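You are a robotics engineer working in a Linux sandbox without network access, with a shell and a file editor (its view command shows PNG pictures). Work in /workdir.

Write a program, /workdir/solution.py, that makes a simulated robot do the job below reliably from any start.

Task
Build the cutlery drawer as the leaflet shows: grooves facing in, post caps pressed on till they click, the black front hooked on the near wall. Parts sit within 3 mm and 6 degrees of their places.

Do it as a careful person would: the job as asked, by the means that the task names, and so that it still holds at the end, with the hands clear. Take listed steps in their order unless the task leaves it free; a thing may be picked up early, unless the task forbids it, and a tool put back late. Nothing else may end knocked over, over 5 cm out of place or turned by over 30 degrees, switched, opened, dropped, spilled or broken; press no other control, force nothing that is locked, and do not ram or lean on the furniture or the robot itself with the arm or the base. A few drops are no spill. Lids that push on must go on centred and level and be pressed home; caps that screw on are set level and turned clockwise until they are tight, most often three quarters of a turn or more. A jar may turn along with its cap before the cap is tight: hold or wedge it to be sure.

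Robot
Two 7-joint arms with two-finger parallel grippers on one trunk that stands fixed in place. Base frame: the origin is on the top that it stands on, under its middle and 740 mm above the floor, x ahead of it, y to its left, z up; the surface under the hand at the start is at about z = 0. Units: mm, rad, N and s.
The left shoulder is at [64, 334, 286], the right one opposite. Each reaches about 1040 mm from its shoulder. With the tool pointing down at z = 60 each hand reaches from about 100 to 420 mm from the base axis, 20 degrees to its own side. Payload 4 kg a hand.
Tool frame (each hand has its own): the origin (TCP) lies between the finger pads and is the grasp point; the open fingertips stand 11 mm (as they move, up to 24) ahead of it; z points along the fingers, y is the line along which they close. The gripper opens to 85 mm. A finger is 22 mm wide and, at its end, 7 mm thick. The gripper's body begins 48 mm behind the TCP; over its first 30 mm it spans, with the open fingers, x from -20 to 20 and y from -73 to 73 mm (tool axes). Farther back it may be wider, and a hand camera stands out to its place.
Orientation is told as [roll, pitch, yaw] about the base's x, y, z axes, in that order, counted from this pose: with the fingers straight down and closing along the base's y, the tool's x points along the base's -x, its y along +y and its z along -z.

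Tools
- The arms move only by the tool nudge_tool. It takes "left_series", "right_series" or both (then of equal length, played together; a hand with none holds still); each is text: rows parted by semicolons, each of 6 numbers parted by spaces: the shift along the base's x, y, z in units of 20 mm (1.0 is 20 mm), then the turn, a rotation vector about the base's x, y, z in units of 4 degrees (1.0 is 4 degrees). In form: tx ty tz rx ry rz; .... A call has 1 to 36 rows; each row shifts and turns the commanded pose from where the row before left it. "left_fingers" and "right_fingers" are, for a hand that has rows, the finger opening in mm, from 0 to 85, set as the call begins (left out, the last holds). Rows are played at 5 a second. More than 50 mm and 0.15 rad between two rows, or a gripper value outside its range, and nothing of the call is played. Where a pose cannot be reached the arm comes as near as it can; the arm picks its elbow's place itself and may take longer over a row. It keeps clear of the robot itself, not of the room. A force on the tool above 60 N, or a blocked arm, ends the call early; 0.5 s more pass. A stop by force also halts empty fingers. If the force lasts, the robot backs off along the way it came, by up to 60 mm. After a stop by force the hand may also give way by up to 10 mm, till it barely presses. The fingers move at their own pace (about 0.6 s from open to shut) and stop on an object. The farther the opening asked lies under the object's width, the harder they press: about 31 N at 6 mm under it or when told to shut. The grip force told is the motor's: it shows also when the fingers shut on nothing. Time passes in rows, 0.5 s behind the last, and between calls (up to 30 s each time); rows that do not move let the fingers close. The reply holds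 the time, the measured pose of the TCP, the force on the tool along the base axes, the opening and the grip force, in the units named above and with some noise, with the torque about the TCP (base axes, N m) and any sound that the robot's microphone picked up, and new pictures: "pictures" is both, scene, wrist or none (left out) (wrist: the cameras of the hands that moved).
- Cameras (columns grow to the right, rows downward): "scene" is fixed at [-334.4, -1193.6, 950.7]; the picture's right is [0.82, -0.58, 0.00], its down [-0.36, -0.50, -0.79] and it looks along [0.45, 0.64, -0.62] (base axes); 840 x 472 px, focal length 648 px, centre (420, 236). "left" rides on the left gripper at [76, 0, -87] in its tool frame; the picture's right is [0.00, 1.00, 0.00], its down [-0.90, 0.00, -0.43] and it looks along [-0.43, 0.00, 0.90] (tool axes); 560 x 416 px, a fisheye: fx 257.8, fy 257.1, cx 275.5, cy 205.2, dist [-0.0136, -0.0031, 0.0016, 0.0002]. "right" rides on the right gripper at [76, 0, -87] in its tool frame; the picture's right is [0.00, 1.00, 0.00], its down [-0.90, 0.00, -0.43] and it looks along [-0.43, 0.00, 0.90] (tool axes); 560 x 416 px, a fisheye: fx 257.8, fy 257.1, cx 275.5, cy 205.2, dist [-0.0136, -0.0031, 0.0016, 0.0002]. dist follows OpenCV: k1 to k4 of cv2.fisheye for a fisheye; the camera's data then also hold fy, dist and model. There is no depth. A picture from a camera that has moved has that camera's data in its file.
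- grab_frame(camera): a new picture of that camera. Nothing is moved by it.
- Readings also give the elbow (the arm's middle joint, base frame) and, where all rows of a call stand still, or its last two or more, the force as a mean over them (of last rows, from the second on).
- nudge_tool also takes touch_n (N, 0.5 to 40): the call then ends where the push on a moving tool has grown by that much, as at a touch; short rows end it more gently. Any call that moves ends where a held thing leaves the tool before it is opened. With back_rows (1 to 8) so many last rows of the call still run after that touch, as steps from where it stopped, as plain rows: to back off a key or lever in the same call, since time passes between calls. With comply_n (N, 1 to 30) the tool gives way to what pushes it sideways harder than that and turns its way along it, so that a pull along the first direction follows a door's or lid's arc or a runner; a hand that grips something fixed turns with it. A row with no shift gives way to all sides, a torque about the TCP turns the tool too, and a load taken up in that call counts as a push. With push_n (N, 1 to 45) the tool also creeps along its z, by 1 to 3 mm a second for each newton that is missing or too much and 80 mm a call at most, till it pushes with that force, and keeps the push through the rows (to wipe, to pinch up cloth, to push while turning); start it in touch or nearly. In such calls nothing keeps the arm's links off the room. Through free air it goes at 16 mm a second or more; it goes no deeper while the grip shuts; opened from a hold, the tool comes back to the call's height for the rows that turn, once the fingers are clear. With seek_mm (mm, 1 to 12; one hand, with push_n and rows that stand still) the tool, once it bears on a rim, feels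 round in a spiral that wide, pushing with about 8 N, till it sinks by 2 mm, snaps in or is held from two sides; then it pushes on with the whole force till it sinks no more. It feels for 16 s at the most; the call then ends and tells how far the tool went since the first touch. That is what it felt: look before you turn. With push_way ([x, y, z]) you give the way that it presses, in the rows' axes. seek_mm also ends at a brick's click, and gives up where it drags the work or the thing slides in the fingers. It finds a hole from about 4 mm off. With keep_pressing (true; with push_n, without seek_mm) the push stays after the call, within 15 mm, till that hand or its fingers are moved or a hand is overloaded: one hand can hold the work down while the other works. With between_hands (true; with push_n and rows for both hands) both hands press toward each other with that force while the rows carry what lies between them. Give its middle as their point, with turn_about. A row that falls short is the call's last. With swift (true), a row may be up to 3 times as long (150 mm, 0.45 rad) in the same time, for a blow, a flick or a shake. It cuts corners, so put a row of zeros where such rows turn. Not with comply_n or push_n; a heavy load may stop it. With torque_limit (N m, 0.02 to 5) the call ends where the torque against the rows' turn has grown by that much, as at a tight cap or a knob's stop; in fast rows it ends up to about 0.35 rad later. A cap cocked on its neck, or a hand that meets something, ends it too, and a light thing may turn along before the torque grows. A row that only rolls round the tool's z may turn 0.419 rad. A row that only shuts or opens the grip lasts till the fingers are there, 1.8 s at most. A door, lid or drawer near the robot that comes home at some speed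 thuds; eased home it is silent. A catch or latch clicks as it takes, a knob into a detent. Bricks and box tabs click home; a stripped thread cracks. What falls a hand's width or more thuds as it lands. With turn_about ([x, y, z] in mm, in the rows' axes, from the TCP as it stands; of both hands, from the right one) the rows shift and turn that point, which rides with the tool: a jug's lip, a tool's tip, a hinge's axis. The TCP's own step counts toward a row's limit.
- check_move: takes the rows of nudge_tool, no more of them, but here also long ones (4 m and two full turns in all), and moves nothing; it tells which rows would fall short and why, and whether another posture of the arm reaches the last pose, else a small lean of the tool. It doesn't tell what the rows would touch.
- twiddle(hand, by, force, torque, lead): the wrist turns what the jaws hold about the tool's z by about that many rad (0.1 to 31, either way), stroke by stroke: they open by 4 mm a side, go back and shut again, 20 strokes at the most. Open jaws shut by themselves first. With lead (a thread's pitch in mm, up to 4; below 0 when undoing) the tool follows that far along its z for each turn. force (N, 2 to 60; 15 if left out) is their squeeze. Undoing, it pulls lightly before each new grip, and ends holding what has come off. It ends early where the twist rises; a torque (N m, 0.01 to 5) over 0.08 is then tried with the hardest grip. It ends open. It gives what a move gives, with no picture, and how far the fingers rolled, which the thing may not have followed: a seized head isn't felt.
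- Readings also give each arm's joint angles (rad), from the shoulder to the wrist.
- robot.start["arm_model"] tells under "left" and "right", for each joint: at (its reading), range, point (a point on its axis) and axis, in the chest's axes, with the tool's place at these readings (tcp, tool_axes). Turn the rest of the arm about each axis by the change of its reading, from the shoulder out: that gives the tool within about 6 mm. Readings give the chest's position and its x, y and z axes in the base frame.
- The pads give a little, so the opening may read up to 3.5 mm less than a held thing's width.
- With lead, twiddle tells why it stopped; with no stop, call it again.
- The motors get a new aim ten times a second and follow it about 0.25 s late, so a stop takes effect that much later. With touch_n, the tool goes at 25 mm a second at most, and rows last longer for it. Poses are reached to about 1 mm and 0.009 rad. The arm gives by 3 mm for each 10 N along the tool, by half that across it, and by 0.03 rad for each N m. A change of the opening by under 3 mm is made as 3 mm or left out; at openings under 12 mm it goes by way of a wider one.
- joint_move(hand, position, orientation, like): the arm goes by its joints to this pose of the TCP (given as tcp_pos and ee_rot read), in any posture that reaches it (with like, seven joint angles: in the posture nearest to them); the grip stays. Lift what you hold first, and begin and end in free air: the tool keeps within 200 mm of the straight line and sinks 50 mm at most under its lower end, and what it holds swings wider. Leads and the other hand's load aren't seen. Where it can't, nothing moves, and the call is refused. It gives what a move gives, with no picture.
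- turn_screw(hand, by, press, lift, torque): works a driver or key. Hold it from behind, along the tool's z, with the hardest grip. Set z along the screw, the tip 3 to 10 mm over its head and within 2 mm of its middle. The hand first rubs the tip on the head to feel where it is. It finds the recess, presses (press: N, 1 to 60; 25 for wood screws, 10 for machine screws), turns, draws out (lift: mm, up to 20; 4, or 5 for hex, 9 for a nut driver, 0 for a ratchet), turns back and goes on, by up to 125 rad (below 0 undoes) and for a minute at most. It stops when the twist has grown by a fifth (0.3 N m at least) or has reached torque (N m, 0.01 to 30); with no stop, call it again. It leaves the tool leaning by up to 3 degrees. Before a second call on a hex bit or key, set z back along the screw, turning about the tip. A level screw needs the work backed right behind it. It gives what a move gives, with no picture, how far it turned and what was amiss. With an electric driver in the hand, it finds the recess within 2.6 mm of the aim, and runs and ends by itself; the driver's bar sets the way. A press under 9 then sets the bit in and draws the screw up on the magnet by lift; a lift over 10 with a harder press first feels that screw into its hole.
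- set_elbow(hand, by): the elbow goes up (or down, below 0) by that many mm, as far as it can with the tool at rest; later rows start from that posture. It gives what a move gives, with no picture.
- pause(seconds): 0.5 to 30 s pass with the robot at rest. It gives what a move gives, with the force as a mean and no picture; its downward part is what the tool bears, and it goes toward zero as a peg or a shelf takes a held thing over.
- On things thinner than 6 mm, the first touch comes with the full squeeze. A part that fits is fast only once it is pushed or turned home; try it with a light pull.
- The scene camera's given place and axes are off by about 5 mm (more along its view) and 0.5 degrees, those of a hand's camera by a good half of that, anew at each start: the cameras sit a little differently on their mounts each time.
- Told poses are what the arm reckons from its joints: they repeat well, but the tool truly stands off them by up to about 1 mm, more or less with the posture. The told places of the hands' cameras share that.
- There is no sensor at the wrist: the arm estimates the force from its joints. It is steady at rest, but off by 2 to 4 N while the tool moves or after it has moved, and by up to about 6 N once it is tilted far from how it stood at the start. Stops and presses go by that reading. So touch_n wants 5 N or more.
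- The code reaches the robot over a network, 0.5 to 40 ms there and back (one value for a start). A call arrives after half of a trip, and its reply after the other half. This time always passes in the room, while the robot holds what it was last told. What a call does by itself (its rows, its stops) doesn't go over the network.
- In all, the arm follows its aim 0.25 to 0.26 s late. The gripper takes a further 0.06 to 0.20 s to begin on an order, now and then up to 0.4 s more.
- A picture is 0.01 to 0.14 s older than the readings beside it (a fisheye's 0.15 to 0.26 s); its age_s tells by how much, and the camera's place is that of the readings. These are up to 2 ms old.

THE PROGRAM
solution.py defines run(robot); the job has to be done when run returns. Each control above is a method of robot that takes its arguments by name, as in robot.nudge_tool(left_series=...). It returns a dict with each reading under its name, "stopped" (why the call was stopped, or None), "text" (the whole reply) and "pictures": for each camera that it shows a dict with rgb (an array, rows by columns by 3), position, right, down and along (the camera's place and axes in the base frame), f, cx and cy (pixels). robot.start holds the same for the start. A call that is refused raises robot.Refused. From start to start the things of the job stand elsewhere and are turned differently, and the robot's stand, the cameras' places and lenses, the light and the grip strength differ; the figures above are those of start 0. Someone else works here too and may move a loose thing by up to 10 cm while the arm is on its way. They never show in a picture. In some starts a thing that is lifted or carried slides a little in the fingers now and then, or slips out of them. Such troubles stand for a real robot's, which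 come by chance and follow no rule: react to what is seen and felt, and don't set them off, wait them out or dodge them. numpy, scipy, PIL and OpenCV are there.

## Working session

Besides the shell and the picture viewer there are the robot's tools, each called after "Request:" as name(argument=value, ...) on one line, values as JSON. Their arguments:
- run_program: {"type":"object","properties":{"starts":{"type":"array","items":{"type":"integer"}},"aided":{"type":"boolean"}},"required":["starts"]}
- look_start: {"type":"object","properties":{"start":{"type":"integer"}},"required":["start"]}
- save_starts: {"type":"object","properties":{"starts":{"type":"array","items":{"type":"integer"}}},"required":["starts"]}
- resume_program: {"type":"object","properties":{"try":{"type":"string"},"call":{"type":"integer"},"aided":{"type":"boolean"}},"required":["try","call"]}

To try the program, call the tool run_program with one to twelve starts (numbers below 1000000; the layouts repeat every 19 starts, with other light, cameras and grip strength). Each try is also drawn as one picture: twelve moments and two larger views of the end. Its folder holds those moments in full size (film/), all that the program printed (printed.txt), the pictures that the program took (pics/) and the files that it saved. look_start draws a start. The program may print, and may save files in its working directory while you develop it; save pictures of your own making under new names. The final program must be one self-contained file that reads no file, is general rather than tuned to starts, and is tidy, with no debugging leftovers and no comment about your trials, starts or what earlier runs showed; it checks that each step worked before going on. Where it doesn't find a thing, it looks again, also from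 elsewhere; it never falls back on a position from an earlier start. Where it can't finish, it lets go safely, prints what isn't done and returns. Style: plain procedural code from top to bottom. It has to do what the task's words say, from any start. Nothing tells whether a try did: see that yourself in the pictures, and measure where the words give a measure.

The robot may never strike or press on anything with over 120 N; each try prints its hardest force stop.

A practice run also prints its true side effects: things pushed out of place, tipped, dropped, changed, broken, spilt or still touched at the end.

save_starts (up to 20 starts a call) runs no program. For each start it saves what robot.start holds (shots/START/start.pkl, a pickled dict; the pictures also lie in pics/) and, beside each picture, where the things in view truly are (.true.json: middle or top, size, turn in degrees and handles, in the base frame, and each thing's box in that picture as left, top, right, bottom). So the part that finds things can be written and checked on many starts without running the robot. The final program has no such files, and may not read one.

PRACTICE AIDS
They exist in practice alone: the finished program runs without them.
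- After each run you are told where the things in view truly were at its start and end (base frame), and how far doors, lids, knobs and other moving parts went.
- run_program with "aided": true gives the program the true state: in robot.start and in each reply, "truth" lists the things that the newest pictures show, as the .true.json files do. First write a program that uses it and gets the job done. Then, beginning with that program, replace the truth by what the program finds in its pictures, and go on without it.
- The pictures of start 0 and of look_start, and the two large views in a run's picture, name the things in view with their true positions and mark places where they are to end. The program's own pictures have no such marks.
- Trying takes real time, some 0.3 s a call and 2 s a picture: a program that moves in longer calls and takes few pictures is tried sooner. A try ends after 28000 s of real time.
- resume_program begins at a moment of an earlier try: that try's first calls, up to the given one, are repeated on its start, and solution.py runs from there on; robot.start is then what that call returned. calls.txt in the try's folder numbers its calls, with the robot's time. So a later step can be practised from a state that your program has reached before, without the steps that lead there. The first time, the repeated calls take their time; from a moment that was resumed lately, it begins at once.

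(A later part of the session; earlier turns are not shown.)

```bash
cd /workdir && cat src/40_arms.py
```

```text
# ---------------------------------------------------------------- what the arms can reach

UPPER_ARM, FOREARM, WRIST = 421.0, 314.0, 309.0
CAMERA = np.array([76.0, 0.0, -87.0])  # in the tool's frame
HIGH = 330.0  # a height of the TCP that clears all that stands on the bench
TOLD_AXES = np.diag([-1, 1, -1])  # the tool's axes where its orientation is told as zero
SHORT = "it fell short"


def posture(hand, tool):
    """Elbow, wrist, the wrist's bend and the last joint's angle, with the elbow up."""
    shoulder, along = cell.shoulder[hand], tool[:3, 2]
    wrist = tool[:3, 3] - WRIST * along
    span = np.linalg.norm(wrist - shoulder)
    out = (wrist - shoulder) / span
    cosine = np.clip((UPPER_ARM ** 2 + span ** 2 - FOREARM ** 2) / (2 * UPPER_ARM * span), -1, 1)
    elbow = shoulder + UPPER_ARM * (out * cosine + unit((0, 0, 1) - out * out[2]) * np.sqrt(1 - cosine ** 2))
    forearm = unit(wrist - elbow) @ tool[:3, :3]
    return elbow, wrist, np.arccos(forearm[2]), np.arctan2(forearm[1], forearm[0])


def box_points(boxes, spacing):
    grids = [np.meshgrid(*[np.linspace(box[k], box[k + 1], int((box[k + 1] - box[k]) / spacing) + 2)
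                           for k in (0, 2, 4)]) for box in boxes]
    return np.concatenate([np.stack(grid, -1).reshape(-1, 3) for grid in grids])


def hand_points(width):
    """Points of the fingers and their links, in slices, and of the gripper, its camera and the wrist."""
    lead, half, elbows = finger_lead(width), width / 2, 62 + width / 10
    slices = [(11, half + 7, lead), (11, half + 8, lead - 12), (12, half + 11, lead - 24), (14, half + 15, lead - 36),
              (20, half + 33, lead - 46), (20, elbows, -58 - width / 3), (20, elbows, -95)]
    finger = np.unique(box_points([(-x, x, half, y, z, z) for x, y, z in slices], 8), axis=0)
    body = box_points([(-20, 20, -25, 25, -60, -48), (-36, 36, -36, 36, -300, -70), (55, 98, -22, 22, -125, -76),
                       (40, 82, -45, 45, -200, -155)], 24)
    return np.concatenate([finger, finger * (1, -1, 1), body])


def strain(hand, tool, points):
    """0 for an easy pose, more towards the arm's limits, and infinite where the arm cannot
    take it or would bring the points (in the tool's frame) near the robot or the leaflets."""
    elbow, wrist, bend, twist = posture(hand, tool)
    span = np.linalg.norm(wrist - cell.shoulder[hand])
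    beyond = -np.sign(cell.shoulder[hand][1]) * tool[1, 3]  # how far it is on the other arm's side
    if not (252 < span < 727 and 0.2 < bend < 1.9 and beyond < 470):
        return np.inf
    points = apply(tool, points)
    from_mast = np.linalg.norm(np.linspace(elbow, wrist, 6)[:, :2], axis=1).min()
    for other, shoulder in cell.shoulder.items():
        room = np.where(points[:, 2] < 120, 54, 66 if other == hand else 80)
        if (np.linalg.norm(points[:, :2] - shoulder[:2], axis=1) < room).any():
            return np.inf
    if (np.linalg.norm(points[:, :2], axis=1) < 55).any() or from_mast < 100:
        return np.inf  # the mast between the arms
    if cell.drawer is not None:
        local = apply(np.linalg.inv(cell.drawer), points)
        room = np.interp(local[:, 1], *cell.leaflets) + np.minimum(0.45 * local[:, 2], 60)
        if ((local[:, 2] < 285) & (local[:, 0] > room)).any():
            return np.inf  # the leaflets that stand behind the drawer
    from_other = np.linalg.norm((wrist - cell.shoulder[HANDS[hand == "left"]])[:2])
    costs = ((285 - span) / 30, (span - 600) / 100, (0.3 - bend) * 8, (abs(twist) - 2.3) * 3,
             (160 - from_mast) / 25, (170 - from_other) / 20, (beyond - 300) / 100)
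    return np.maximum(costs, 0).sum()


def apart(tree, points, gap):
    return tree is None or np.isinf(tree.query(points, distance_upper_bound=gap)[0]).all()


def easy(hand, tool, points):
    """The strain of a pose to stop at: the last joint must be off its stop there."""
    return strain(hand, tool, points) if abs(posture(hand, tool)[3]) < 2.8 else np.inf


def yaw_and_lean(tool):
    """Splits the tool's orientation into a turn about the vertical and a lean from it."""
    yaw = 2 * np.arctan2(*Rotation.from_matrix(tool[:3, :3] @ DOWN[:3, :3]).as_quat()[2:])
    return yaw, unpose(pose(rz=-yaw) @ tool @ DOWN)[3:]


def leg(start, end, turns):
    """Poses on the straight way to the end, one for each row, with so many extra full turns."""
    (yaw, lean), (end_yaw, end_lean) = yaw_and_lean(start), yaw_and_lean(end)
    turn = wrap(end_yaw - yaw) + 2 * np.pi * turns
    shift = end[:3, 3] - start[:3, 3]
    rows = int(max(np.linalg.norm(shift) / 42, np.hypot(turn, np.linalg.norm(end_lean - lean)) / 0.13)) + 1
    return [pose(*(start[:3, 3] + t * shift), rz=yaw + t * turn) @ pose(0, 0, 0, *(lean + t * (end_lean - lean))) @ DOWN
            for t in np.arange(1, rows + 1) / rows]


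def occupied(hand, fingers=None):
    """Points of the hand, opened as it is or wider, and of its load."""
    points = hand_points(max(opening(hand), fingers or 0))[::3]
    if cell.load and cell.load.hand == hand:
        points = np.concatenate([points, apply(cell.load.held, box_points(cell.load.form.boxes, 30))])
    return points


def route(hand, stops, points, beside):
    """A way through the stops that keeps clear, also of the points beside, with the last joint in range, or None."""
    way = [cell.aim[hand]]
    joint = cell.reading[hand + "_joint angles"][6] * cell.twist_sign[hand]
    for stop in stops:
        if stop is not stops[-1] and min(np.abs(stop - other).max() for other in (way[-1], stops[-1])) < 1e-6:
            continue
        for turns in (0, 1, -1):
            poses = leg(way[-1], stop, turns)
            twists = np.unwrap([posture(hand, p)[3] for p in [way[-1]] + poses])
            twists += 2 * np.pi * np.round((joint - twists[0]) / (2 * np.pi))
            if np.abs(twists[1:]).max() < max(2.95, abs(twists[0]) + 0.02):
                break
        else:
            return None
        if stop is not stops[0] and not all(np.isfinite(strain(hand, p, points)) and apart(beside, apply(p, points), 25)
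                                            for p in poses[:-1]):
            return None
        way, joint = way + poses, twists[-1]
    return way[1:]


# ---------------------------------------------------------------- moving

def measured(hand):
    tool = pose(*cell.reading[hand + "_tcp_pos"])
    tool[:3, :3] = Rotation.from_euler("xyz", cell.reading[hand + "_ee_rot"]).as_matrix() @ TOLD_AXES
    return tool


def opening(hand):
    return cell.reading[hand + "_width"]


def force(hand):
    return np.array(cell.reading[hand + "_ft_force"])


def short_of(hand, tool):
    miss = unpose(between(tool, measured(hand)))
    return np.linalg.norm(miss[:3]) > 4 or np.linalg.norm(miss[3:]) > 0.04


def command(control, **arguments):
    """Calls one of the robot's controls and notes its readings."""
    try:
        reply = getattr(cell.robot, control)(**arguments)
    except cell.robot.Refused as refusal:
        raise Trouble("a move was refused (%s)" % refusal) from None
    cell.reading.update({key: value for key, value in reply.items() if key != "pictures"})
    cell.clicks += "snap" in reply["text"] or "click" in reply["text"]
    return reply


def play(hand, poses, fingers=None, **options):
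    """Moves the hand's aim through the poses. Returns why it was stopped, or None."""
    if fingers is not None:
        options[hand + "_fingers"] = float(fingers)
    poses = steps(cell.aim[hand], poses[0], 48) + list(poses[1:])
    for first in range(0, len(poses), 36):
        way = [cell.aim[hand]] + poses[first:first + 36]
        rows = [np.r_[(b[:3, 3] - a[:3, 3]) / 20, unpose(b @ np.linalg.inv(a))[3:] / (4 * DEG)]
                for a, b in zip(way, way[1:])]
        options[hand + "_series"] = "; ".join(" ".join("%.5f" % value for value in row) for row in rows)
        reply = command("nudge_tool", **options)
        stopped = reply["stopped"] or ("out of reach" in reply["text"] and short_of(hand, way[-1]) and SHORT)
        cell.aim[hand] = way[-1]
        if stopped:
            cell.aim[hand] = measured(hand)
            return stopped
    return None


def anchor(hand):
    """In free air: brings the reckoned aim to within the arm's smallest step of where the hand is."""
    tool, limit = measured(hand), np.repeat([0.35, 0.003], 3)
    cell.aim[hand] = tool @ pose(*np.clip(unpose(between(tool, cell.aim[hand])), -limit, limit))


def steps(start, end, length):
    """Poses on a short straight way, so many mm apart."""
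    change = unpose(between(start, end))
    count = int(max(np.linalg.norm(change[:3]) / length, np.linalg.norm(change[3:]) / 0.14)) + 1
    return [start @ pose(*(change * k / count)) for k in range(1, count + 1)]


def glide(hand, tool, length=25.0, fingers=None, **options):
    return play(hand, steps(cell.aim[hand], tool, length), fingers, **options)


def park_pose(hand):
    side = np.sign(cell.shoulder[hand][1])
    return pose(*(cell.shoulder[hand][:2] + (215, 345 * side)), HIGH, rz=1.2 * side) @ DOWN


def bulge(hand, start, end):
    """A stop, if one is needed, that keeps a way from passing close over the shoulder, where the arm winds up."""
    base, poses = cell.shoulder[hand][:2], [start] + leg(start, end, 0)
    radii = [np.linalg.norm(p[:2, 3] - base) for p in poses]
    k = int(np.argmin(radii))
    if radii[k] > min(radii[0], radii[-1], 340) - 25:
        return []
    return [pose(*(min(360, max(radii)) - radii[k]) * unit(poses[k][:2, 3] - base)) @ poses[k]]


def detours(hand, tool, points):
    """Stops on the way to a pose: up, across and down; first straight and low, then round and high."""
    here, base = cell.aim[hand], cell.shoulder[hand][:2]
    level = 108 - min(apply(p, points)[:, 2].min() - p[2, 3] for p in (here, tool))
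    outward = unit((here[:2, 3] + tool[:2, 3]) / 2 - base)
    hubs = [] if cell.drawer is None else [cell.drawer[:2, 3]]
    for height in (level, level + 70, max(HIGH, level + 205)):
        start, end = (at_height(p, max(p[2, 3], height)) for p in (here, tool))
        yield [start] + bulge(hand, start, end) + [end, tool]
        for hub in [None] + hubs + [base + 330 * outward, base + 480 * outward]:
            yield [start] + ([] if hub is None else [pose(*(hub - p[:2, 3])) @ p for p in (start, end)]) + [end, tool]
    chance = np.random.default_rng(0)
    for _ in range(300):
        start, end = (at_height(p, max(p[2, 3], level)) for p in (here, tool))
        hubs = [pose(*(p[:2, 3] + chance.normal(0, 130, 2)), level + chance.uniform(0, 220),
                     rz=heading(p) + chance.normal(0, 0.8)) @ DOWN for p in (here, tool)]
        if all(np.isfinite(strain(hand, hub, points)) for hub in hubs):
            yield [start] + hubs + [end, tool]


def raise_elbow(hand):
    """Brings the elbow back up where it has sunk to one side."""
    sunk = posture(hand, measured(hand))[0] - cell.reading[hand + "_elbow"]
    if np.linalg.norm(sunk) > 60 and sunk[2] > 8:
        trace("elbow", np.round(sunk))
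        with suppress(Trouble):
            command("set_elbow", hand=hand, by=300)
        anchor(hand)


def wound_up(hand, limit=2.0):
    """Whether the shoulder, the upper arm or the forearm has rolled over, so that the elbow cannot stay up."""
    return np.abs(cell.reading[hand + "_joint angles"])[[0, 2, 4]].max() > limit


def go(hand, tool, fingers=None, alone=True):
    """Takes the hand through free air to a pose. If it is to be alone, the other hand is parked first."""
    other = HANDS[hand == "left"]
    if alone and not cell.parked[other]:
        park(other, alone=False)
    beside = None if alone else cKDTree(apply(measured(other), occupied(other)))
    points = occupied(hand, fingers)
    way = next(filter(None, (route(hand, stops, points, beside) for stops in detours(hand, tool, points))), None)
    if way is None:
        raise Trouble("the %s hand finds no clear way" % hand)
    cell.parked[hand] = False
    for stretch in np.array_split(way, len(way) // 11 + 1):
        raise_elbow(hand)
        stopped = play(hand, stretch, fingers)
        if stopped == SHORT:  # a step towards its own side gives the arm room again
            glide(hand, pose(*60 * unit((park_pose(hand) - cell.aim[hand])[:2, 3])) @ cell.aim[hand], 12, touch_n=8)
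        if stopped:
            raise Trouble("the %s hand did not get there (%s)" % (hand, stopped))
    anchor(hand)
    if np.linalg.norm((tool - measured(hand))[:3, 3]) > 5:
        raise Trouble("the %s hand did not get there" % hand)


def straighten(hand):
    """Moves the arm by its joints into its plain posture, high over its parking place."""
    tool = raised(park_pose(hand), 50)
    if glide(hand, at_height(cell.aim[hand], tool[2, 3])):
        raise Trouble("the %s hand does not get up" % hand)
    bearing = np.arctan2(*(tool[:3, 3] - cell.shoulder[hand])[1::-1])
    like = np.array([bearing * cell.swing_sign[hand], 0.25, 0, 1.3, 0, 1.6, 0])
    turn = Rotation.from_matrix(tool[:3, :3] @ TOLD_AXES).as_euler("xyz")
    trace("unwind", cell.reading[hand + "_joint angles"], np.round(measured(hand)[:3, 3]), bool(cell.load))
    command("joint_move", hand=hand, position=tool[:3, 3].tolist(), orientation=turn.tolist(), like=like.tolist())
    trace("unwound", cell.reading[hand + "_joint angles"], np.round(unpose(between(tool, measured(hand))), 2))
    cell.aim[hand] = measured(hand)


def park(hand, alone=True):
    """Takes the hand out to its side. An arm that has wound itself up is put straight."""
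    try:
        go(hand, park_pose(hand), alone=alone)
    except Trouble:
        if not wound_up(hand):
            raise
        straighten(hand)
    cell.parked[hand] = True
    if wound_up(hand, 1.3):
        with suppress(Trouble):
            straighten(hand)


def travel(hand, tool, fingers=None, alone=True):
    """Goes to a pose; by way of the parking place if the arm is wound up, or winds up on the way."""
    if not wound_up(hand):
        try:
            return go(hand, tool, fingers, alone)
        except Trouble:
            if not wound_up(hand):
                raise
    park(hand, alone)
    return go(hand, tool, fingers, alone)


def look(hand):
    """A picture from the hand's camera, with the hand at rest."""
    reply = command("nudge_tool", **{hand + "_series": "0 0 0 0 0 0"}, pictures="wrist")
    return make_view(hand, reply["pictures"][hand], measured(hand), opening(hand))


def wake(robot):
    """Takes in the robot's state and lifts both hands clear."""
    model = robot.start["arm_model"]
    cell.robot, cell.reading, cell.drawer, cell.leaflets = robot, dict(robot.start), None, ([0], [125])
    cell.built, cell.loose, cell.slots, cell.shunned, cell.searched = [], [], [], [], []
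    cell.astray = []  # parts that may have fallen, as they were last known; without a score, only roughly
    cell.white, cell.load, cell.clicks = {}, None, 0
    chest = np.array(robot.start["chest position"])
    cell.shoulder = {h: chest + (*model[h]["point"][0][:2], model[h]["point"][1][2]) for h in HANDS}
    cell.swing_sign = {h: np.sign(model[h]["axis"][0][2]) for h in HANDS}
    cell.twist_sign = {h: -np.sign(np.dot(model[h]["axis"][6], model[h]["tool_axes"][2])) for h in HANDS}
    cell.mount = {h: np.eye(4) for h in HANDS}
    cell.drawer_for = {}  # the drawer's pose as each arm reckons it
    cell.aim = {h: measured(h) for h in HANDS}
    cell.parked = {h: True for h in HANDS}
    for hand in HANDS:
        glide(hand, at_height(cell.aim[hand], max(HIGH, cell.aim[hand][2, 3])))
```

```bash
cd /workdir && cat src/50_steps.py
```

```text
# ---------------------------------------------------------------- getting to know the bench

def turn_to(hand, tool):
    return abs(wrap(heading(tool) - heading(cell.aim[hand])))


def viewpoint(hand, point, height, yaws):
    """The easiest pose that has the hand's camera over the point, or as near to that as the arm can."""
    points, outward = hand_points(85), unit(point[:2] - cell.shoulder[hand][:2])
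    for shift in (0, 30, -30, 60, -60, 100, -100, 150, -150, 200, -200):
        tools = [pose(*(point[:2] + shift * outward), height, rz=yaw) @ pose(-25) @ DOWN for yaw in yaws]
        costs = [easy(hand, tool, points) + 0.1 * turn_to(hand, tool) for tool in tools]
        if np.isfinite(min(costs)):
            return tools[int(np.argmin(costs))]
    raise Trouble("the %s hand cannot look there" % hand)


def nearest_hand(point):
    return min(HANDS, key=lambda hand: np.linalg.norm(point[:2] - cell.shoulder[hand][:2]))


def look_over(hand, point, height, yaws=np.arange(8) * np.pi / 4):
    travel(hand, viewpoint(hand, point, height, yaws), fingers=85)
    return look(hand)


def look_about(stands):
    """The views from those of the (hand, point, height, yaws) that can be reached."""
    views = []
    for stand in stands:
        with suppress(Trouble):
            views.append(look_over(*stand))
    if not views:
        raise Trouble("no hand gets to a place to look from")
    return views


def find_drawer():
    """Finds the drawer's bottom from high up and returns the views taken."""
    views = []
    for x, y in ((365, 250), (365, 480), (520, 200)):
        for hand in HANDS[::-1]:
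            cell.parked = dict.fromkeys(HANDS, True)
            views.append(look_over(hand, np.array([x, y * np.sign(cell.shoulder[hand][1])]), 400, [0]))
        cell.parked = dict.fromkeys(HANDS, False)
        score, drawer = max((spot_drawer(view) for view in views[-2:]), key=lambda find: find[0])
        if score > 0.55:
            cell.drawer = drawer
            return views
    raise Trouble("the drawer's bottom was not found")


def calibrate(hand, views):
    """Finds how the hand's camera truly sits, and its white, from views of the drawer's bottom."""
    def arrange(values):
        for view in views:
            view.camera = view.told @ pose(*values[:6])
        return [(view, BOTTOM, cell.drawer @ pose(*values[6:9], rz=values[9]), ()) for view in near]

    near = [view for view in views if np.linalg.norm(view.tool[:2, 3] - cell.drawer[:2, 3]) < 600]
    values, _, found = settle(arrange, np.zeros(10), (3, 3, 4, 0.007, 0.007, 0.007, 8, 8, 1, 0.05),
                              (12, 12, 12, 8, 8, 8, 5, 5, 3, 3, 2, 1.5))
    if found.mean() < 0.5:
        raise Trouble("the %s camera does not make out the drawer's bottom" % hand)
    cell.mount[hand], cell.drawer = pose(*values[:6]), arrange(values)[0][2]
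    cell.drawer_for[hand] = cell.drawer
    plate = apply(cell.drawer, box_points([(-70, 70, -110, 110, FLOOR, FLOOR)], 10))
    cell.white[hand] = np.median([np.median(sample(view.rgb, project(view, plate[visible(view, plate)])), 0)
                                  for view in near if visible(view, plate).sum() > 100], 0)


def bench_spots(hand, shift=(0, 0, 0)):
    """The places round the drawer, on this hand's side, where parts are looked for."""
    spots = [(0, -440, 0), (-110, -290, 0), (-180, -80, 0), (-180, 90, 0), (-90, 325, 0), (50, 325, 0)]
    return [point for point in apply(cell.drawer, np.add(spots, shift)) if nearest_hand(point) == hand]


def survey():
    """Looks over the drawer and round it with both hands, and takes stock of the loose parts."""
    views = find_drawer()
    for hand in HANDS[::-1]:
        spots, middle = bench_spots(hand), cell.drawer[:3, 3]
        stands = [(hand, point, 240, [0]) for point in spots if point[1] < middle[1]]
        stands += [(hand, middle, height, [heading(cell.drawer) + yaw])
                   for yaw, height in ((np.pi / 2, 215), (0, 130), (-np.pi / 2, 215))]
        stands += [(hand, point, 240, [0]) for point in spots if point[1] >= middle[1]]
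        views += look_about(stands)
        calibrate(hand, [view for view in views if view.hand == hand])
    cell.leaflets = leaflet_edge(views)
    take_stock(views, cell.drawer @ pose(-100, -40), (620, 1300))
    cell.slots = [part for part in cell.loose if part.form in RAILS]


def search_near(centre):
    """Looks round a place from two sides, and takes stock there anew."""
    views = look_about([(nearest_hand(centre), centre + shift, 230) for shift in ((0, 45, 0), (0, -45, 0))])
    cell.loose = [part for part in cell.loose if np.linalg.norm(part.at[:2, 3] - centre[:2]) > 110]
    take_stock(views, pose(*centre[:2]), (560, 560))


def search_bench(attempt):
    """Looks over the whole bench again, from other places at each attempt. Returns the views."""
    shift = apply(pose(rz=2.1 * attempt), (0, 70, 0))
    stands = [(hand, point, 290) for hand in HANDS[::-1] for point in bench_spots(hand, shift)]
    views = look_about(stands + [(nearest_hand(cell.drawer[:3, 3]), cell.drawer[:3, 3] + shift / 2, 250)])
    cell.loose = []
    take_stock(views, cell.drawer @ pose(-100, -40), (620, 1300))
    return views


# ---------------------------------------------------------------- choosing a grip

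def handling(depth, spare, offsets, turns, rims):
    return SimpleNamespace(depth=depth, spare=spare, offsets=offsets, turns=turns, rims=rims)


# For each form: how far down the fingertips take it and how much wider they open; where along it
# they may take it (towards the camera, best first); in how many turns it fits its seat; and how far
# above its seat it has something to enter.
HANDLING = {
    LONG_WALL: handling(26, 18, (0, 12, -12), 1, (60,)),
    SHORT_WALL: handling(24, 18, (-6, -14, 8), 1, (60,)),
    LONG_DIVIDER: handling(24, 20, (0, 12, -12), 2, (60,)),
    CROSS_DIVIDER: handling(22, 20, (19, 22), 2, (60, 21)),
    BIN: handling(12, 16, (0, 15, -15), 2, (60, 42)),
    CAP: handling(12, 16, (0,), 12, ()),
    FRONT: handling(12, 20, (0, 15, -15, 30, -30), 1, (14,))}
TILTS = (0, 2.5, -2.5, 5, -5, 9, -9, 16, -16, 24, -24, 32, -32, 40, -40, 47, -47)


def grips(form):
    """Tool poses in the part's frame, each with a cost and the width that is gripped."""
    way = HANDLING[form]
    places = [(1.2 * np.sqrt(rank), pose(offset), form.size[1]) for rank, offset in enumerate(way.offsets)]
    if form is BIN:  # or by one of its walls
        places += [(4, pose(*side * np.array(wall[:2]), rz=wall[2]), 2.2)
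                   for wall in ((38.4, 0, np.pi / 2), (0, 26.4, 0)) for side in (-1, 1)]
    turns = np.arange(0, 360, 15 if form is CAP else 180) * DEG
    for (cost, place, width), turn, tilt in itertools.product(places, turns, TILTS):
        height = form.size[2] - way.depth + 11 * abs(np.sin(tilt * DEG))
        tips = pose(rz=turn) @ place @ pose(z=height, ry=tilt * DEG)
        grip = tips @ DOWN @ pose(z=-finger_lead(width))
        if form in (SHORT_WALL, CROSS_DIVIDER):  # from beyond its end, the camera sees less well where that is
            cost += max(0, abs(apply(grip, CAMERA)[0]) - form.size[0] / 2) / 3
        yield cost + abs(tilt) / 8, grip, width


def lookout(part, grip):
    """The pose over a grip from which the camera has the part in view; of a board, the top face alone."""
    form, above = part.form, raised(grip, 65 + part.form.size[0] / 6)
    eye, limit = apply(above, CAMERA)[0], form.size[0] / 2 - 14
    return part.at @ pose((np.clip(eye, -limit, limit) - eye) * (form in BOARDS)) @ above


def bumps(tool, points, things):
    """Whether the points of a hand that comes straight down to this pose meet one of the things."""
    points = apply(tool, points)
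    points = points[points[:, 2] < 110]
    return any(inside(form.bulk - (0, 0, 0, 0, 100, 0), apply(np.linalg.inv(at), points), (2.5, 2.5, 1.5)).any()
               for form, at in things if np.linalg.norm(at[:2, 3] - tool[:2, 3]) < 330)


def alike(first, second):
    change = unpose(between(first, second))
    return np.linalg.norm(change[:3]) < 15 and np.linalg.norm(change[3:]) < 0.2


def cheapest_first(plans):
    return sorted((plan for plan in plans if plan.cost < np.inf), key=lambda plan: plan.cost)


def workable(plan):
    """Whether the hand has reach and room for a plan, both at the part and at the seat."""
    part = plan.part
    points = hand_points(plan.wide)
    take, put = part.at @ plan.grip, cell.drawer @ plan.seat @ plan.grip
    stops = [raised(tool, up) for tool in (take, put) for up in (0, 25, 85)] + [lookout(part, plan.grip)]
    return (all(np.isfinite(easy(plan.hand, tool, points)) for tool in stops)
            and not bumps(take, points, scenery()) and not bumps(put, points, scenery(part)))


def plan_grip(part, seat):
    """The hand, the grip and the turn of the seat that are easiest both at the part and at the seat, or None."""
    form, way, plans = part.form, HANDLING[part.form], []
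    seats = [seat @ pose(rz=2 * np.pi * k / way.turns) for k in range(way.turns)]
    hull = hand_points(form.size[1] + way.spare)[::11]
    for hand, (cost, grip, width) in itertools.product(HANDS, grips(form)):
        take = part.at @ grip
        cost += easy(hand, take, hull) + 0.3 * cell.parked[hand] + 0.1 * turn_to(hand, take)
        if not np.isfinite(cost):
            continue
        cost -= 1.5 * alike(cell.aim[hand], lookout(part, grip))
        cost += sum(1 + 2 * (abs(tool[:3, 1] @ take[:3, 1]) > 0.92) for tool in cell.shunned
                    if np.linalg.norm(tool[:3, 3] - take[:3, 3]) < 8)
        for turned in seats:
            put = cell.drawer @ turned @ grip
            twist = abs(posture(hand, put)[3] - posture(hand, take)[3])
            plans.append(SimpleNamespace(cost=cost + easy(hand, put, hull) + 0.08 * twist, part=part, form=form,
                                         hand=hand, grip=grip, width=width, wide=width + way.spare, seat=turned))
    return next(filter(workable, cheapest_first(plans)), None)


def next_plan(form):
    """Shares the parts of this form out among their free seats, and returns the plan for the first."""
    plans = [[plan_grip(part, seat) for part in in_stock(form)] for seat in free_seats(form)]
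    pairs = linear_sum_assignment(np.array([[plan.cost if plan else 1e3 for plan in row] for row in plans]))
    chosen = [plans[seat][part] for seat, part in zip(*pairs) if plans[seat][part]]
    if chosen:
        return chosen[0]
    if len(in_stock(form)) < len(free_seats(form)):
        raise Lost("a %s is missing" % form.name)
    write_off(in_stock(form)[0])  # to be stood up somewhere else
    raise Trouble("no hand can take the %s straight to its place" % form.name)


# ---------------------------------------------------------------- picking up and putting back

def approach(form):
    """Goes to a part of this form and measures it from close by. Returns the plan for it."""
    plan = next_plan(form)
    for _ in range(6):
        part, hand, above = plan.part, plan.hand, lookout(plan.part, plan.grip)
        cell.shunned.append(part.at @ plan.grip)  # till the hand has got there
        travel(hand, above, fingers=max(45, plan.wide))
        cell.shunned.pop()
        if not find_near(part, look(hand)):
            search_near(part.at[:3, 3])
            plan = next_plan(form)
            continue
        trace("pre", form.name, hand, np.round(unpose(part.at), 2), np.round(unpose(between(DOWN, plan.grip)), 2), plan.width)
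        plan = plan_grip(part, plan.seat) or next_plan(form)
        if plan.hand == hand and alike(above, lookout(plan.part, plan.grip)):
            return plan
    raise Lost("the %s is not clearly seen" % form.name)


def write_off(part):
    """Takes a part out of the stock, to be looked for where it was."""
    cell.loose.remove(part)
    cell.astray.append(Part(part.form, part.at))


def close_on(load):
    """Shuts the fingers on a part. Its plan becomes the load, and tells how the part is held."""
    hand = load.hand
    play(hand, [cell.aim[hand]] * 3, max(0, load.width - 8))
    miss = unpose(between(load.part.at @ load.grip, measured(hand))) * (1, 0, 1, 0, 1, 0)  # the jaws centre it sideways
    load.held = np.linalg.inv(load.grip @ pose(*miss))
    load.origin, cell.load = measured(hand) @ load.held, load
    cell.loose, cell.astray = ([part for part in parts if part is not load.part] for parts in (cell.loose, cell.astray))


def reach_in(plan):
    """Moves the open hand the last of the way to a part. Returns whether it got there; if not, it has drawn back."""
    hand, start, tool = plan.hand, cell.aim[plan.hand], plan.part.at @ plan.grip
    if not glide(hand, tool, 4, touch_n=7):
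        return True
    there = between(measured(hand), tool)[2, 3] < 4  # the fingertips may touch what the part stands on or beside
    glide(hand, backed(measured(hand), 1) if there else start, 10)
    return there


def pick_up(load):
    """Takes a standing part as planned and lifts it."""
    hand, tool = load.hand, load.part.at @ load.grip
    play(hand, steps(cell.aim[hand], raised(tool, 60), 25), load.wide)
    stopped = glide(hand, raised(tool, HANDLING[load.form].depth + 4), 25)
    anchor(hand)
    if stopped or not reach_in(load):
        cell.shunned.append(tool)
        write_off(load.part)
        raise Trouble("the fingers met something on their way to the %s" % load.form.name)
    close_on(load)
    carry(load, steps(cell.aim[hand], raised(tool, 20), 7) + steps(raised(tool, 20), raised(tool, 100), 27))


def holds(load):
    return abs(opening(load.hand) - load.width) < min(3.6, 0.6 * load.width)


def carry(load, poses, **options):
    """Moves the hand that has a load, and checks that it still has it."""
    stopped = play(load.hand, poses, **options)
    if not holds(load):
        raise Trouble("the %s is not in the fingers" % load.form.name)
    return stopped


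def tool_for(load, at):
    return at @ np.linalg.inv(load.held)


def transport(load, at):
    """Takes the load through free air to a pose."""
    travel(load.hand, tool_for(load, at))
    if not holds(load):
        raise Trouble("the %s is not in the fingers" % load.form.name)


def bring(load, at, length=5.0, **options):
    return carry(load, steps(cell.aim[load.hand], tool_for(load, at), length), **options)


def height_over(load, goal):
    return (measured(load.hand) @ load.held)[2, 3] - goal[2, 3]


def wiggle(load, start, drop, size):
    """Lets the load feel its way down by so much, swaying along, across and about the vertical."""
    poses, lever = [], max(80, load.form.size[0] / 2)
    for k in range(1, 49):
        fade, down = size * min(1, k / 3, (48 - k) / 6), np.interp(k, (0, 39, 48), (0, 0.6 * drop, drop))
        along, across, turn = fade * np.sin(k * np.array([0.7, 0.93, 0.52])) * (2.0, 1.4, 0.7)
        poses.append(tool_for(load, raised(start, -down) @ pose(along, across, rz=turn / lever)))
    carry(load, poses)


def toe_in(load, rim, size):
    """Lets a board feel its way into its two slots, one end after the other. Each end goes in
    drawn back from its slot's bottom, since an end that catches only turns the board in the fingers."""
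    side, poses = np.sign(apply(np.linalg.inv(load.held), (10, 0, 0))[0]), []
    for k in range(69):
        first = np.interp(k, (0, 32, 68), (2.5, -7.5, -10))
        second = np.interp(k, (0, 32, 68), (12, 4.5, -10))
        along = np.interp(k, (30, 34, 62, 68), (-1.3, 1.2, 1.2, 0))
        across = 2.2 * size * min(1, k / 2, (68 - k) / 6) * np.sin(0.85 * k)
        lean = side * (second - first) / load.form.size[0]
        poses.append(tool_for(load, rim @ pose(side * along, across, (first + second) / 2, ry=lean)))
    carry(load, poses)


def lower(load, goal, size):
    """Lowers the load into its seat, feeling its way at each rim. Returns whether it got down."""
    hand, rims = load.hand, HANDLING[load.form].rims
    for rim in rims:
        slots = load.form in BOARDS and rim == rims[0]
        start = raised(goal, rim + (7 if slots else 2.5))
        if bring(load, start, touch_n=12):
            trace("lowered", rim, height_over(load, goal), True)
            return False
        anchor(hand)
        free = force(hand)
        if slots:
            toe_in(load, raised(goal, rim), size)
        else:
            wiggle(load, start, 12, size)
        push = (force(hand) - free)[:2]
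        trace("pushed", np.round(push, 1), height_over(load, goal) - rim)
        if height_over(load, goal) > rim - 4:
            return False
        goal = pose(*np.clip(0.3 * push, -1.5, 1.5) * (np.abs(push) > 2)) @ goal
    touch_down(load, goal)
    trace("lowered", 0, height_over(load, goal), False)
    return height_over(load, goal) < (3 if load.form in BOARDS else 7)


def touch_down(load, goal):
    """Lowers the load till it rests on something, at the latest a little under its goal."""
    if not bring(load, raised(goal, min(2.5, height_over(load, goal))), touch_n=12):
        bring(load, raised(goal, -5), 2, touch_n=10)


def let_go(load, back=45, up=0):
    """Opens the fingers and draws the hand away, back along its axis or up."""
    hand, tool = load.hand, measured(load.hand)
    play(hand, [tool] * 3, load.wide)
    if cell.load is load:
        cell.load = None
    glide(hand, raised(backed(tool, back), up), 14)
    anchor(hand)


def set_down(load, at):
    """Stands the load in a rack or on the bench, and lets go of it."""
    transport(load, raised(at, 125))
    bring(load, raised(at, 50), 25)
    if abs(at[2, 3] - RACK) < 2 and lean_of(at) < 5 * DEG:
        bring(load, raised(at, RAIL - RACK + 3), touch_n=10)
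        wiggle(load, raised(at, height_over(load, at) + 1), 10, 1.2)
    touch_down(load, at)
    trace("set down", height_over(load, at))
    let_go(load)


def ease_up(load, height, pull, away):
    """Lifts the load gently to a height. If it holds fast, it is let go where it was, and the hand is drawn away."""
    at = cell.aim[load.hand] @ load.held
    if at[2, 3] < height and bring(load, at_height(at, height), touch_n=pull):
        bring(load, at, touch_n=8)
        let_go(load, *away)
        cell.astray.append(Part(load.form, at, 1.0))
        raise Trouble("the %s is stuck" % load.form.name)


def put_back(load):
    """Puts the load back where it was taken from, which sets it straight again."""
    ease_up(load, RIM + 15, 6 if load.form is CAP else 8, (0, 40))
    set_down(load, load.origin)
    if hasattr(load, "seat"):
        cell.loose.append(load.part)
    else:
        cell.astray.append(Part(load.form, load.origin, 1.0))


# ---------------------------------------------------------------- measuring over the drawer

def sight_drawer(view, others):
    """The drawer's pose as this view sees it, and where the built boards stand within their play."""
    def placed(values):
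        drawer, shifts = cell.drawer_for[view.hand] @ pose(*values[:6]), values[6:].reshape(-1, 2)
        return [(BOTTOM, drawer)] + [(form, drawer @ seat @ pose(*shift))
                                     for (form, seat), shift in zip(cell.built, shifts)]

    def arrange(values):
        things = placed(values)
        return [(view, form, at, [other for other in things + others if other[1] is not at])
                for form, at in things if form in BOARDS + [BOTTOM]]

    spread = [0.8, 0.8, 0.15, 0.0004, 0.0004, 0.003]
    spread += [slack * (form in BOARDS) for form, _ in cell.built for slack in (0.8, 0.4)]
    values, _, found = settle(arrange, np.zeros(len(spread)), spread, (8, 5, 3, 2, 1.5))
    trace("drawer", np.round(values[:3], 1), np.round(values[3:6] / DEG, 2), len(found), round(found.mean(), 2), np.round(values[6:14], 1))
    if found.mean() < 0.4:
        raise Trouble("the drawer is not clearly seen")
    return placed(values)


def upper_edges(form, depth):
    """The edges of the form's faces that look up, down to this depth under its top."""
    edges = form.edges
    return edges[(edges[:, 2:, 2] > 0).any(1) & (edges[:, 0, 2] >= form.size[2] - depth)]


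def cross_edge(load):
    """The middle and the outward direction of the edge across a held board's outline that lies under the camera."""
    edges = upper_edges(load.form, 0)
    edges = edges[edges[:, 1, 1] != 0]
    x, outward = edges[:, 0, 0], (edges[:, 2] + edges[:, 3]) * (1, 1, 0)
    ahead = apply(np.linalg.inv(load.held), CAMERA)[0] - x
    faces_eye = outward[:, 0] * ahead > 0
    best = np.argmin(np.abs(ahead) + 20 * faces_eye)
    return edges[x == x[best], 0].mean(0), outward[best]


def shift_along(load, view):
    """How far along its x a held board lies from where it is reckoned: where it first ends, going outward."""
    (middle, outward), at = cross_edge(load), view.tool @ load.held
    points = middle + np.outer((-0.8, -0.4, 0, 0.4, 0.8), (0, 1, 0))
    if not visible(view, apply(at, points)).all():
        return 0.0
    scale = np.linalg.norm(np.diff(project(view, apply(at, [middle, middle + outward])), axis=0))
    shifts = np.arange(-18 * scale, 18 * scale) / 4 / scale
    colours = sample(view.rgb, project(view, apply(at, points[:, None] + shifts[:, None] * outward))).mean(0)
    contrast = colour_steps(colours[None])[1][0]
    capped = np.minimum(contrast, 2.5)
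    peaks = (contrast[12:-1] >= contrast[11:-2]) & (contrast[12:-1] > contrast[13:])
    merit = peaks * (capped[12:-1] - np.maximum.accumulate(capped)[:-13])
    best = 12 + merit.argmax()
    best += contrast[best:best + 14].argmax() if contrast[best:best + 14].max() > 3 * contrast[best] else 0
    return shifts[best] * outward[0]


def sight_load(load, views):
    """Measures where the load sits in the fingers, taking it to be level."""
    def fitted(slide):
        return settle(lambda v: [(view, seen, view.tool @ pose(*v) @ load.held, ()) for view in views],
                      np.zeros(6), (along, 1, slide, 0, 0, 0.008), reaches)[0]

    form, edges, along, reaches = load.form, upper_edges(load.form, 13), 1.5, (12, 8, 4, 2)
    if form in BOARDS:  # first by its sides, then by an edge across it
        edges = edges[(edges[:, 1, 0] != 0) & (np.abs(edges[:, 0, 1]) == form.size[1] / 2)]
        along, reaches = 0, (6, 4, 3, 2)
    seen = replace(form, edges=edges)
    has_slid = form in (BIN, CAP) and fitted(3)[2] > 4
    trace("held", has_slid, np.round(fitted(3 * has_slid)[:3], 2))
    load.held = pose(*fitted(3 * has_slid)) @ load.held
    if form in BOARDS:
        trace("shift", np.round([shift_along(load, view) * np.sign(load.held[0, 0]) for view in views], 1))
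        load.held = load.held @ pose(np.median([shift_along(load, view) for view in views]))


# ---------------------------------------------------------------- fitting a part

def line_up(load, things):
    """The load's seat; for a divider, moved so that its ends are over the grooves as the walls now stand."""
    drawer = things[0][1]
    if load.form.colour != "brown":
        return drawer @ load.seat
    walls = [(seat, at) for (form, seat), (_, at) in zip(cell.built, things[1:]) if form.cuts]
    ends = []
    for end in apply(load.seat, np.outer((-0.5, 0.5), load.form.size * (1, 0, 0))):
        seat, at = min(walls, key=lambda wall: abs(apply(np.linalg.inv(wall[0]), end)[1]))
        ends.append(apply(at @ np.linalg.inv(seat), end))
    along = ends[1] - ends[0]
    return pose(*np.mean(ends, 0), rz=np.arctan2(along[1], along[0]))


def feel_height(load, goal):
    """Rests a held board lightly on the rim beside its slots, which tells how far it has slid down in the fingers."""
    rim = at_height(goal, RIM) @ pose(0, 9)
    bring(load, raised(rim, height_over(load, rim)))
    bring(load, raised(rim, -4.5), 2, touch_n=8)
    slid = height_over(load, rim)
    trace("sag", slid)
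    load.held = load.held @ pose(z=-max(slid, 0))
    bring(load, raised(rim, 12))
    if not -2.5 < slid < 9:
        raise Trouble("the %s has slid in the fingers" % load.form.name)


def take_aim(load):
    """Takes the load over its seat and measures both in one picture. Returns the pose it is to get to.
    A board is seen against three backgrounds, and the front is held clear of the posts."""
    form, views = load.form, []
    hover = at_height(cell.drawer_for[load.hand] @ load.seat, 102)
    shifts = [(4, -12, 4), (-4, 19, 4), (0, 9, -5)] if form in BOARDS else [(0, -3.5 * (form is FRONT), 0)]
    transport(load, hover @ pose(*shifts[0]))
    for shift in shifts:
        bring(load, hover @ pose(*shift), 12)
        views.append(look(load.hand))
    sight_load(load, views)
    goal = line_up(load, sight_drawer(views[-1], [(form, views[-1].tool @ load.held)]))
    if form in BOARDS:
        feel_height(load, goal)
        sight_load(load, views)
    return goal


def press_on(load, goal):
    """Finds the peg with the cap and presses the cap on. Returns whether it clicked."""
    hand, clicks = load.hand, cell.clicks
    bring(load, raised(goal, 13), touch_n=10)
    anchor(hand)
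    bring(load, raised(goal, 8.5), 2, touch_n=7)
    for feel in ({"seek_mm": 5}, {}):  # a cap that slips straight onto its peg leaves nothing to feel for
        sank = play(hand, [cell.aim[hand]] * (5 if feel else 12), push_n=36, push_way=[0, 0, -1], **feel)
        cell.aim[hand] = measured(hand)
        trace("pressed", height_over(load, goal), np.round(between(goal, measured(hand) @ load.held)[:2, 3], 1))
        if cell.clicks > clicks:
            return True
        if sank or height_over(load, goal) > 3:
            break
    play(hand, [cell.aim[hand]] * 3)
    return cell.clicks > clicks


def seen_seated(view, form, seat):
    things = sight_drawer(view, [(form, cell.drawer @ seat)])
    values, _, found = settle(lambda v: [(view, form, things[0][1] @ seat @ pose(*v), things)],
                              np.zeros(6), (1, 0.7, 3, 0.003, 0.02 * (form is not CAP), 0.005), (6, 4, 3, 2, 2))
    trace("built", np.round(values[:3], 1), np.round(values[3:] / DEG, 2), len(found), round(found.mean(), 2))
    return found.mean() > 0.4 and values[2] + abs(values[4]) * form.size[0] / 2 < 5


def seated(hand, form, seat):
    """Looks at a fitted part from one side of it, or from both. Returns whether it is in its seat."""
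    inward = seat[:3, 1] * (-np.sign(seat[:3, 3] @ seat[:3, 1]) or 1.0)
    for aside in (70, -45, 30):
        point = apply(cell.drawer, seat[:3, 3] + aside * inward)
        with suppress(Trouble):
            if seen_seated(look_over(hand, point, 200, heading(cell.aim[hand]) + np.arange(8) * np.pi / 4), form, seat):
                return True
    return False


def cap_is_home(seat):
    """Feels with shut fingertips whether a cap was left on this peg. If so, presses it home and looks at it."""
    tips = [(hand, cell.drawer_for[hand] @ seat @ pose(z=CAP.size[2] + finger_lead(0), rz=k * np.pi / 4) @ DOWN)
            for hand in HANDS for k in range(8)]
    hand, tool = min(tips, key=lambda tip: easy(*tip, hand_points(0)))
    travel(hand, raised(tool, 30), fingers=0)
    felt = glide(hand, raised(tool, -4.5), 2, touch_n=7) and measured(hand)[2, 3] < tool[2, 3] + 4
    trace("!felt", bool(felt), measured(hand)[2, 3] - tool[2, 3])
    if felt:
        play(hand, [cell.aim[hand]] * 12, push_n=36, push_way=[0, 0, -1])
        cell.aim[hand] = measured(hand)
    glide(hand, raised(tool, 30), 14)
    anchor(hand)
    return felt and seated(hand, CAP, seat)
```

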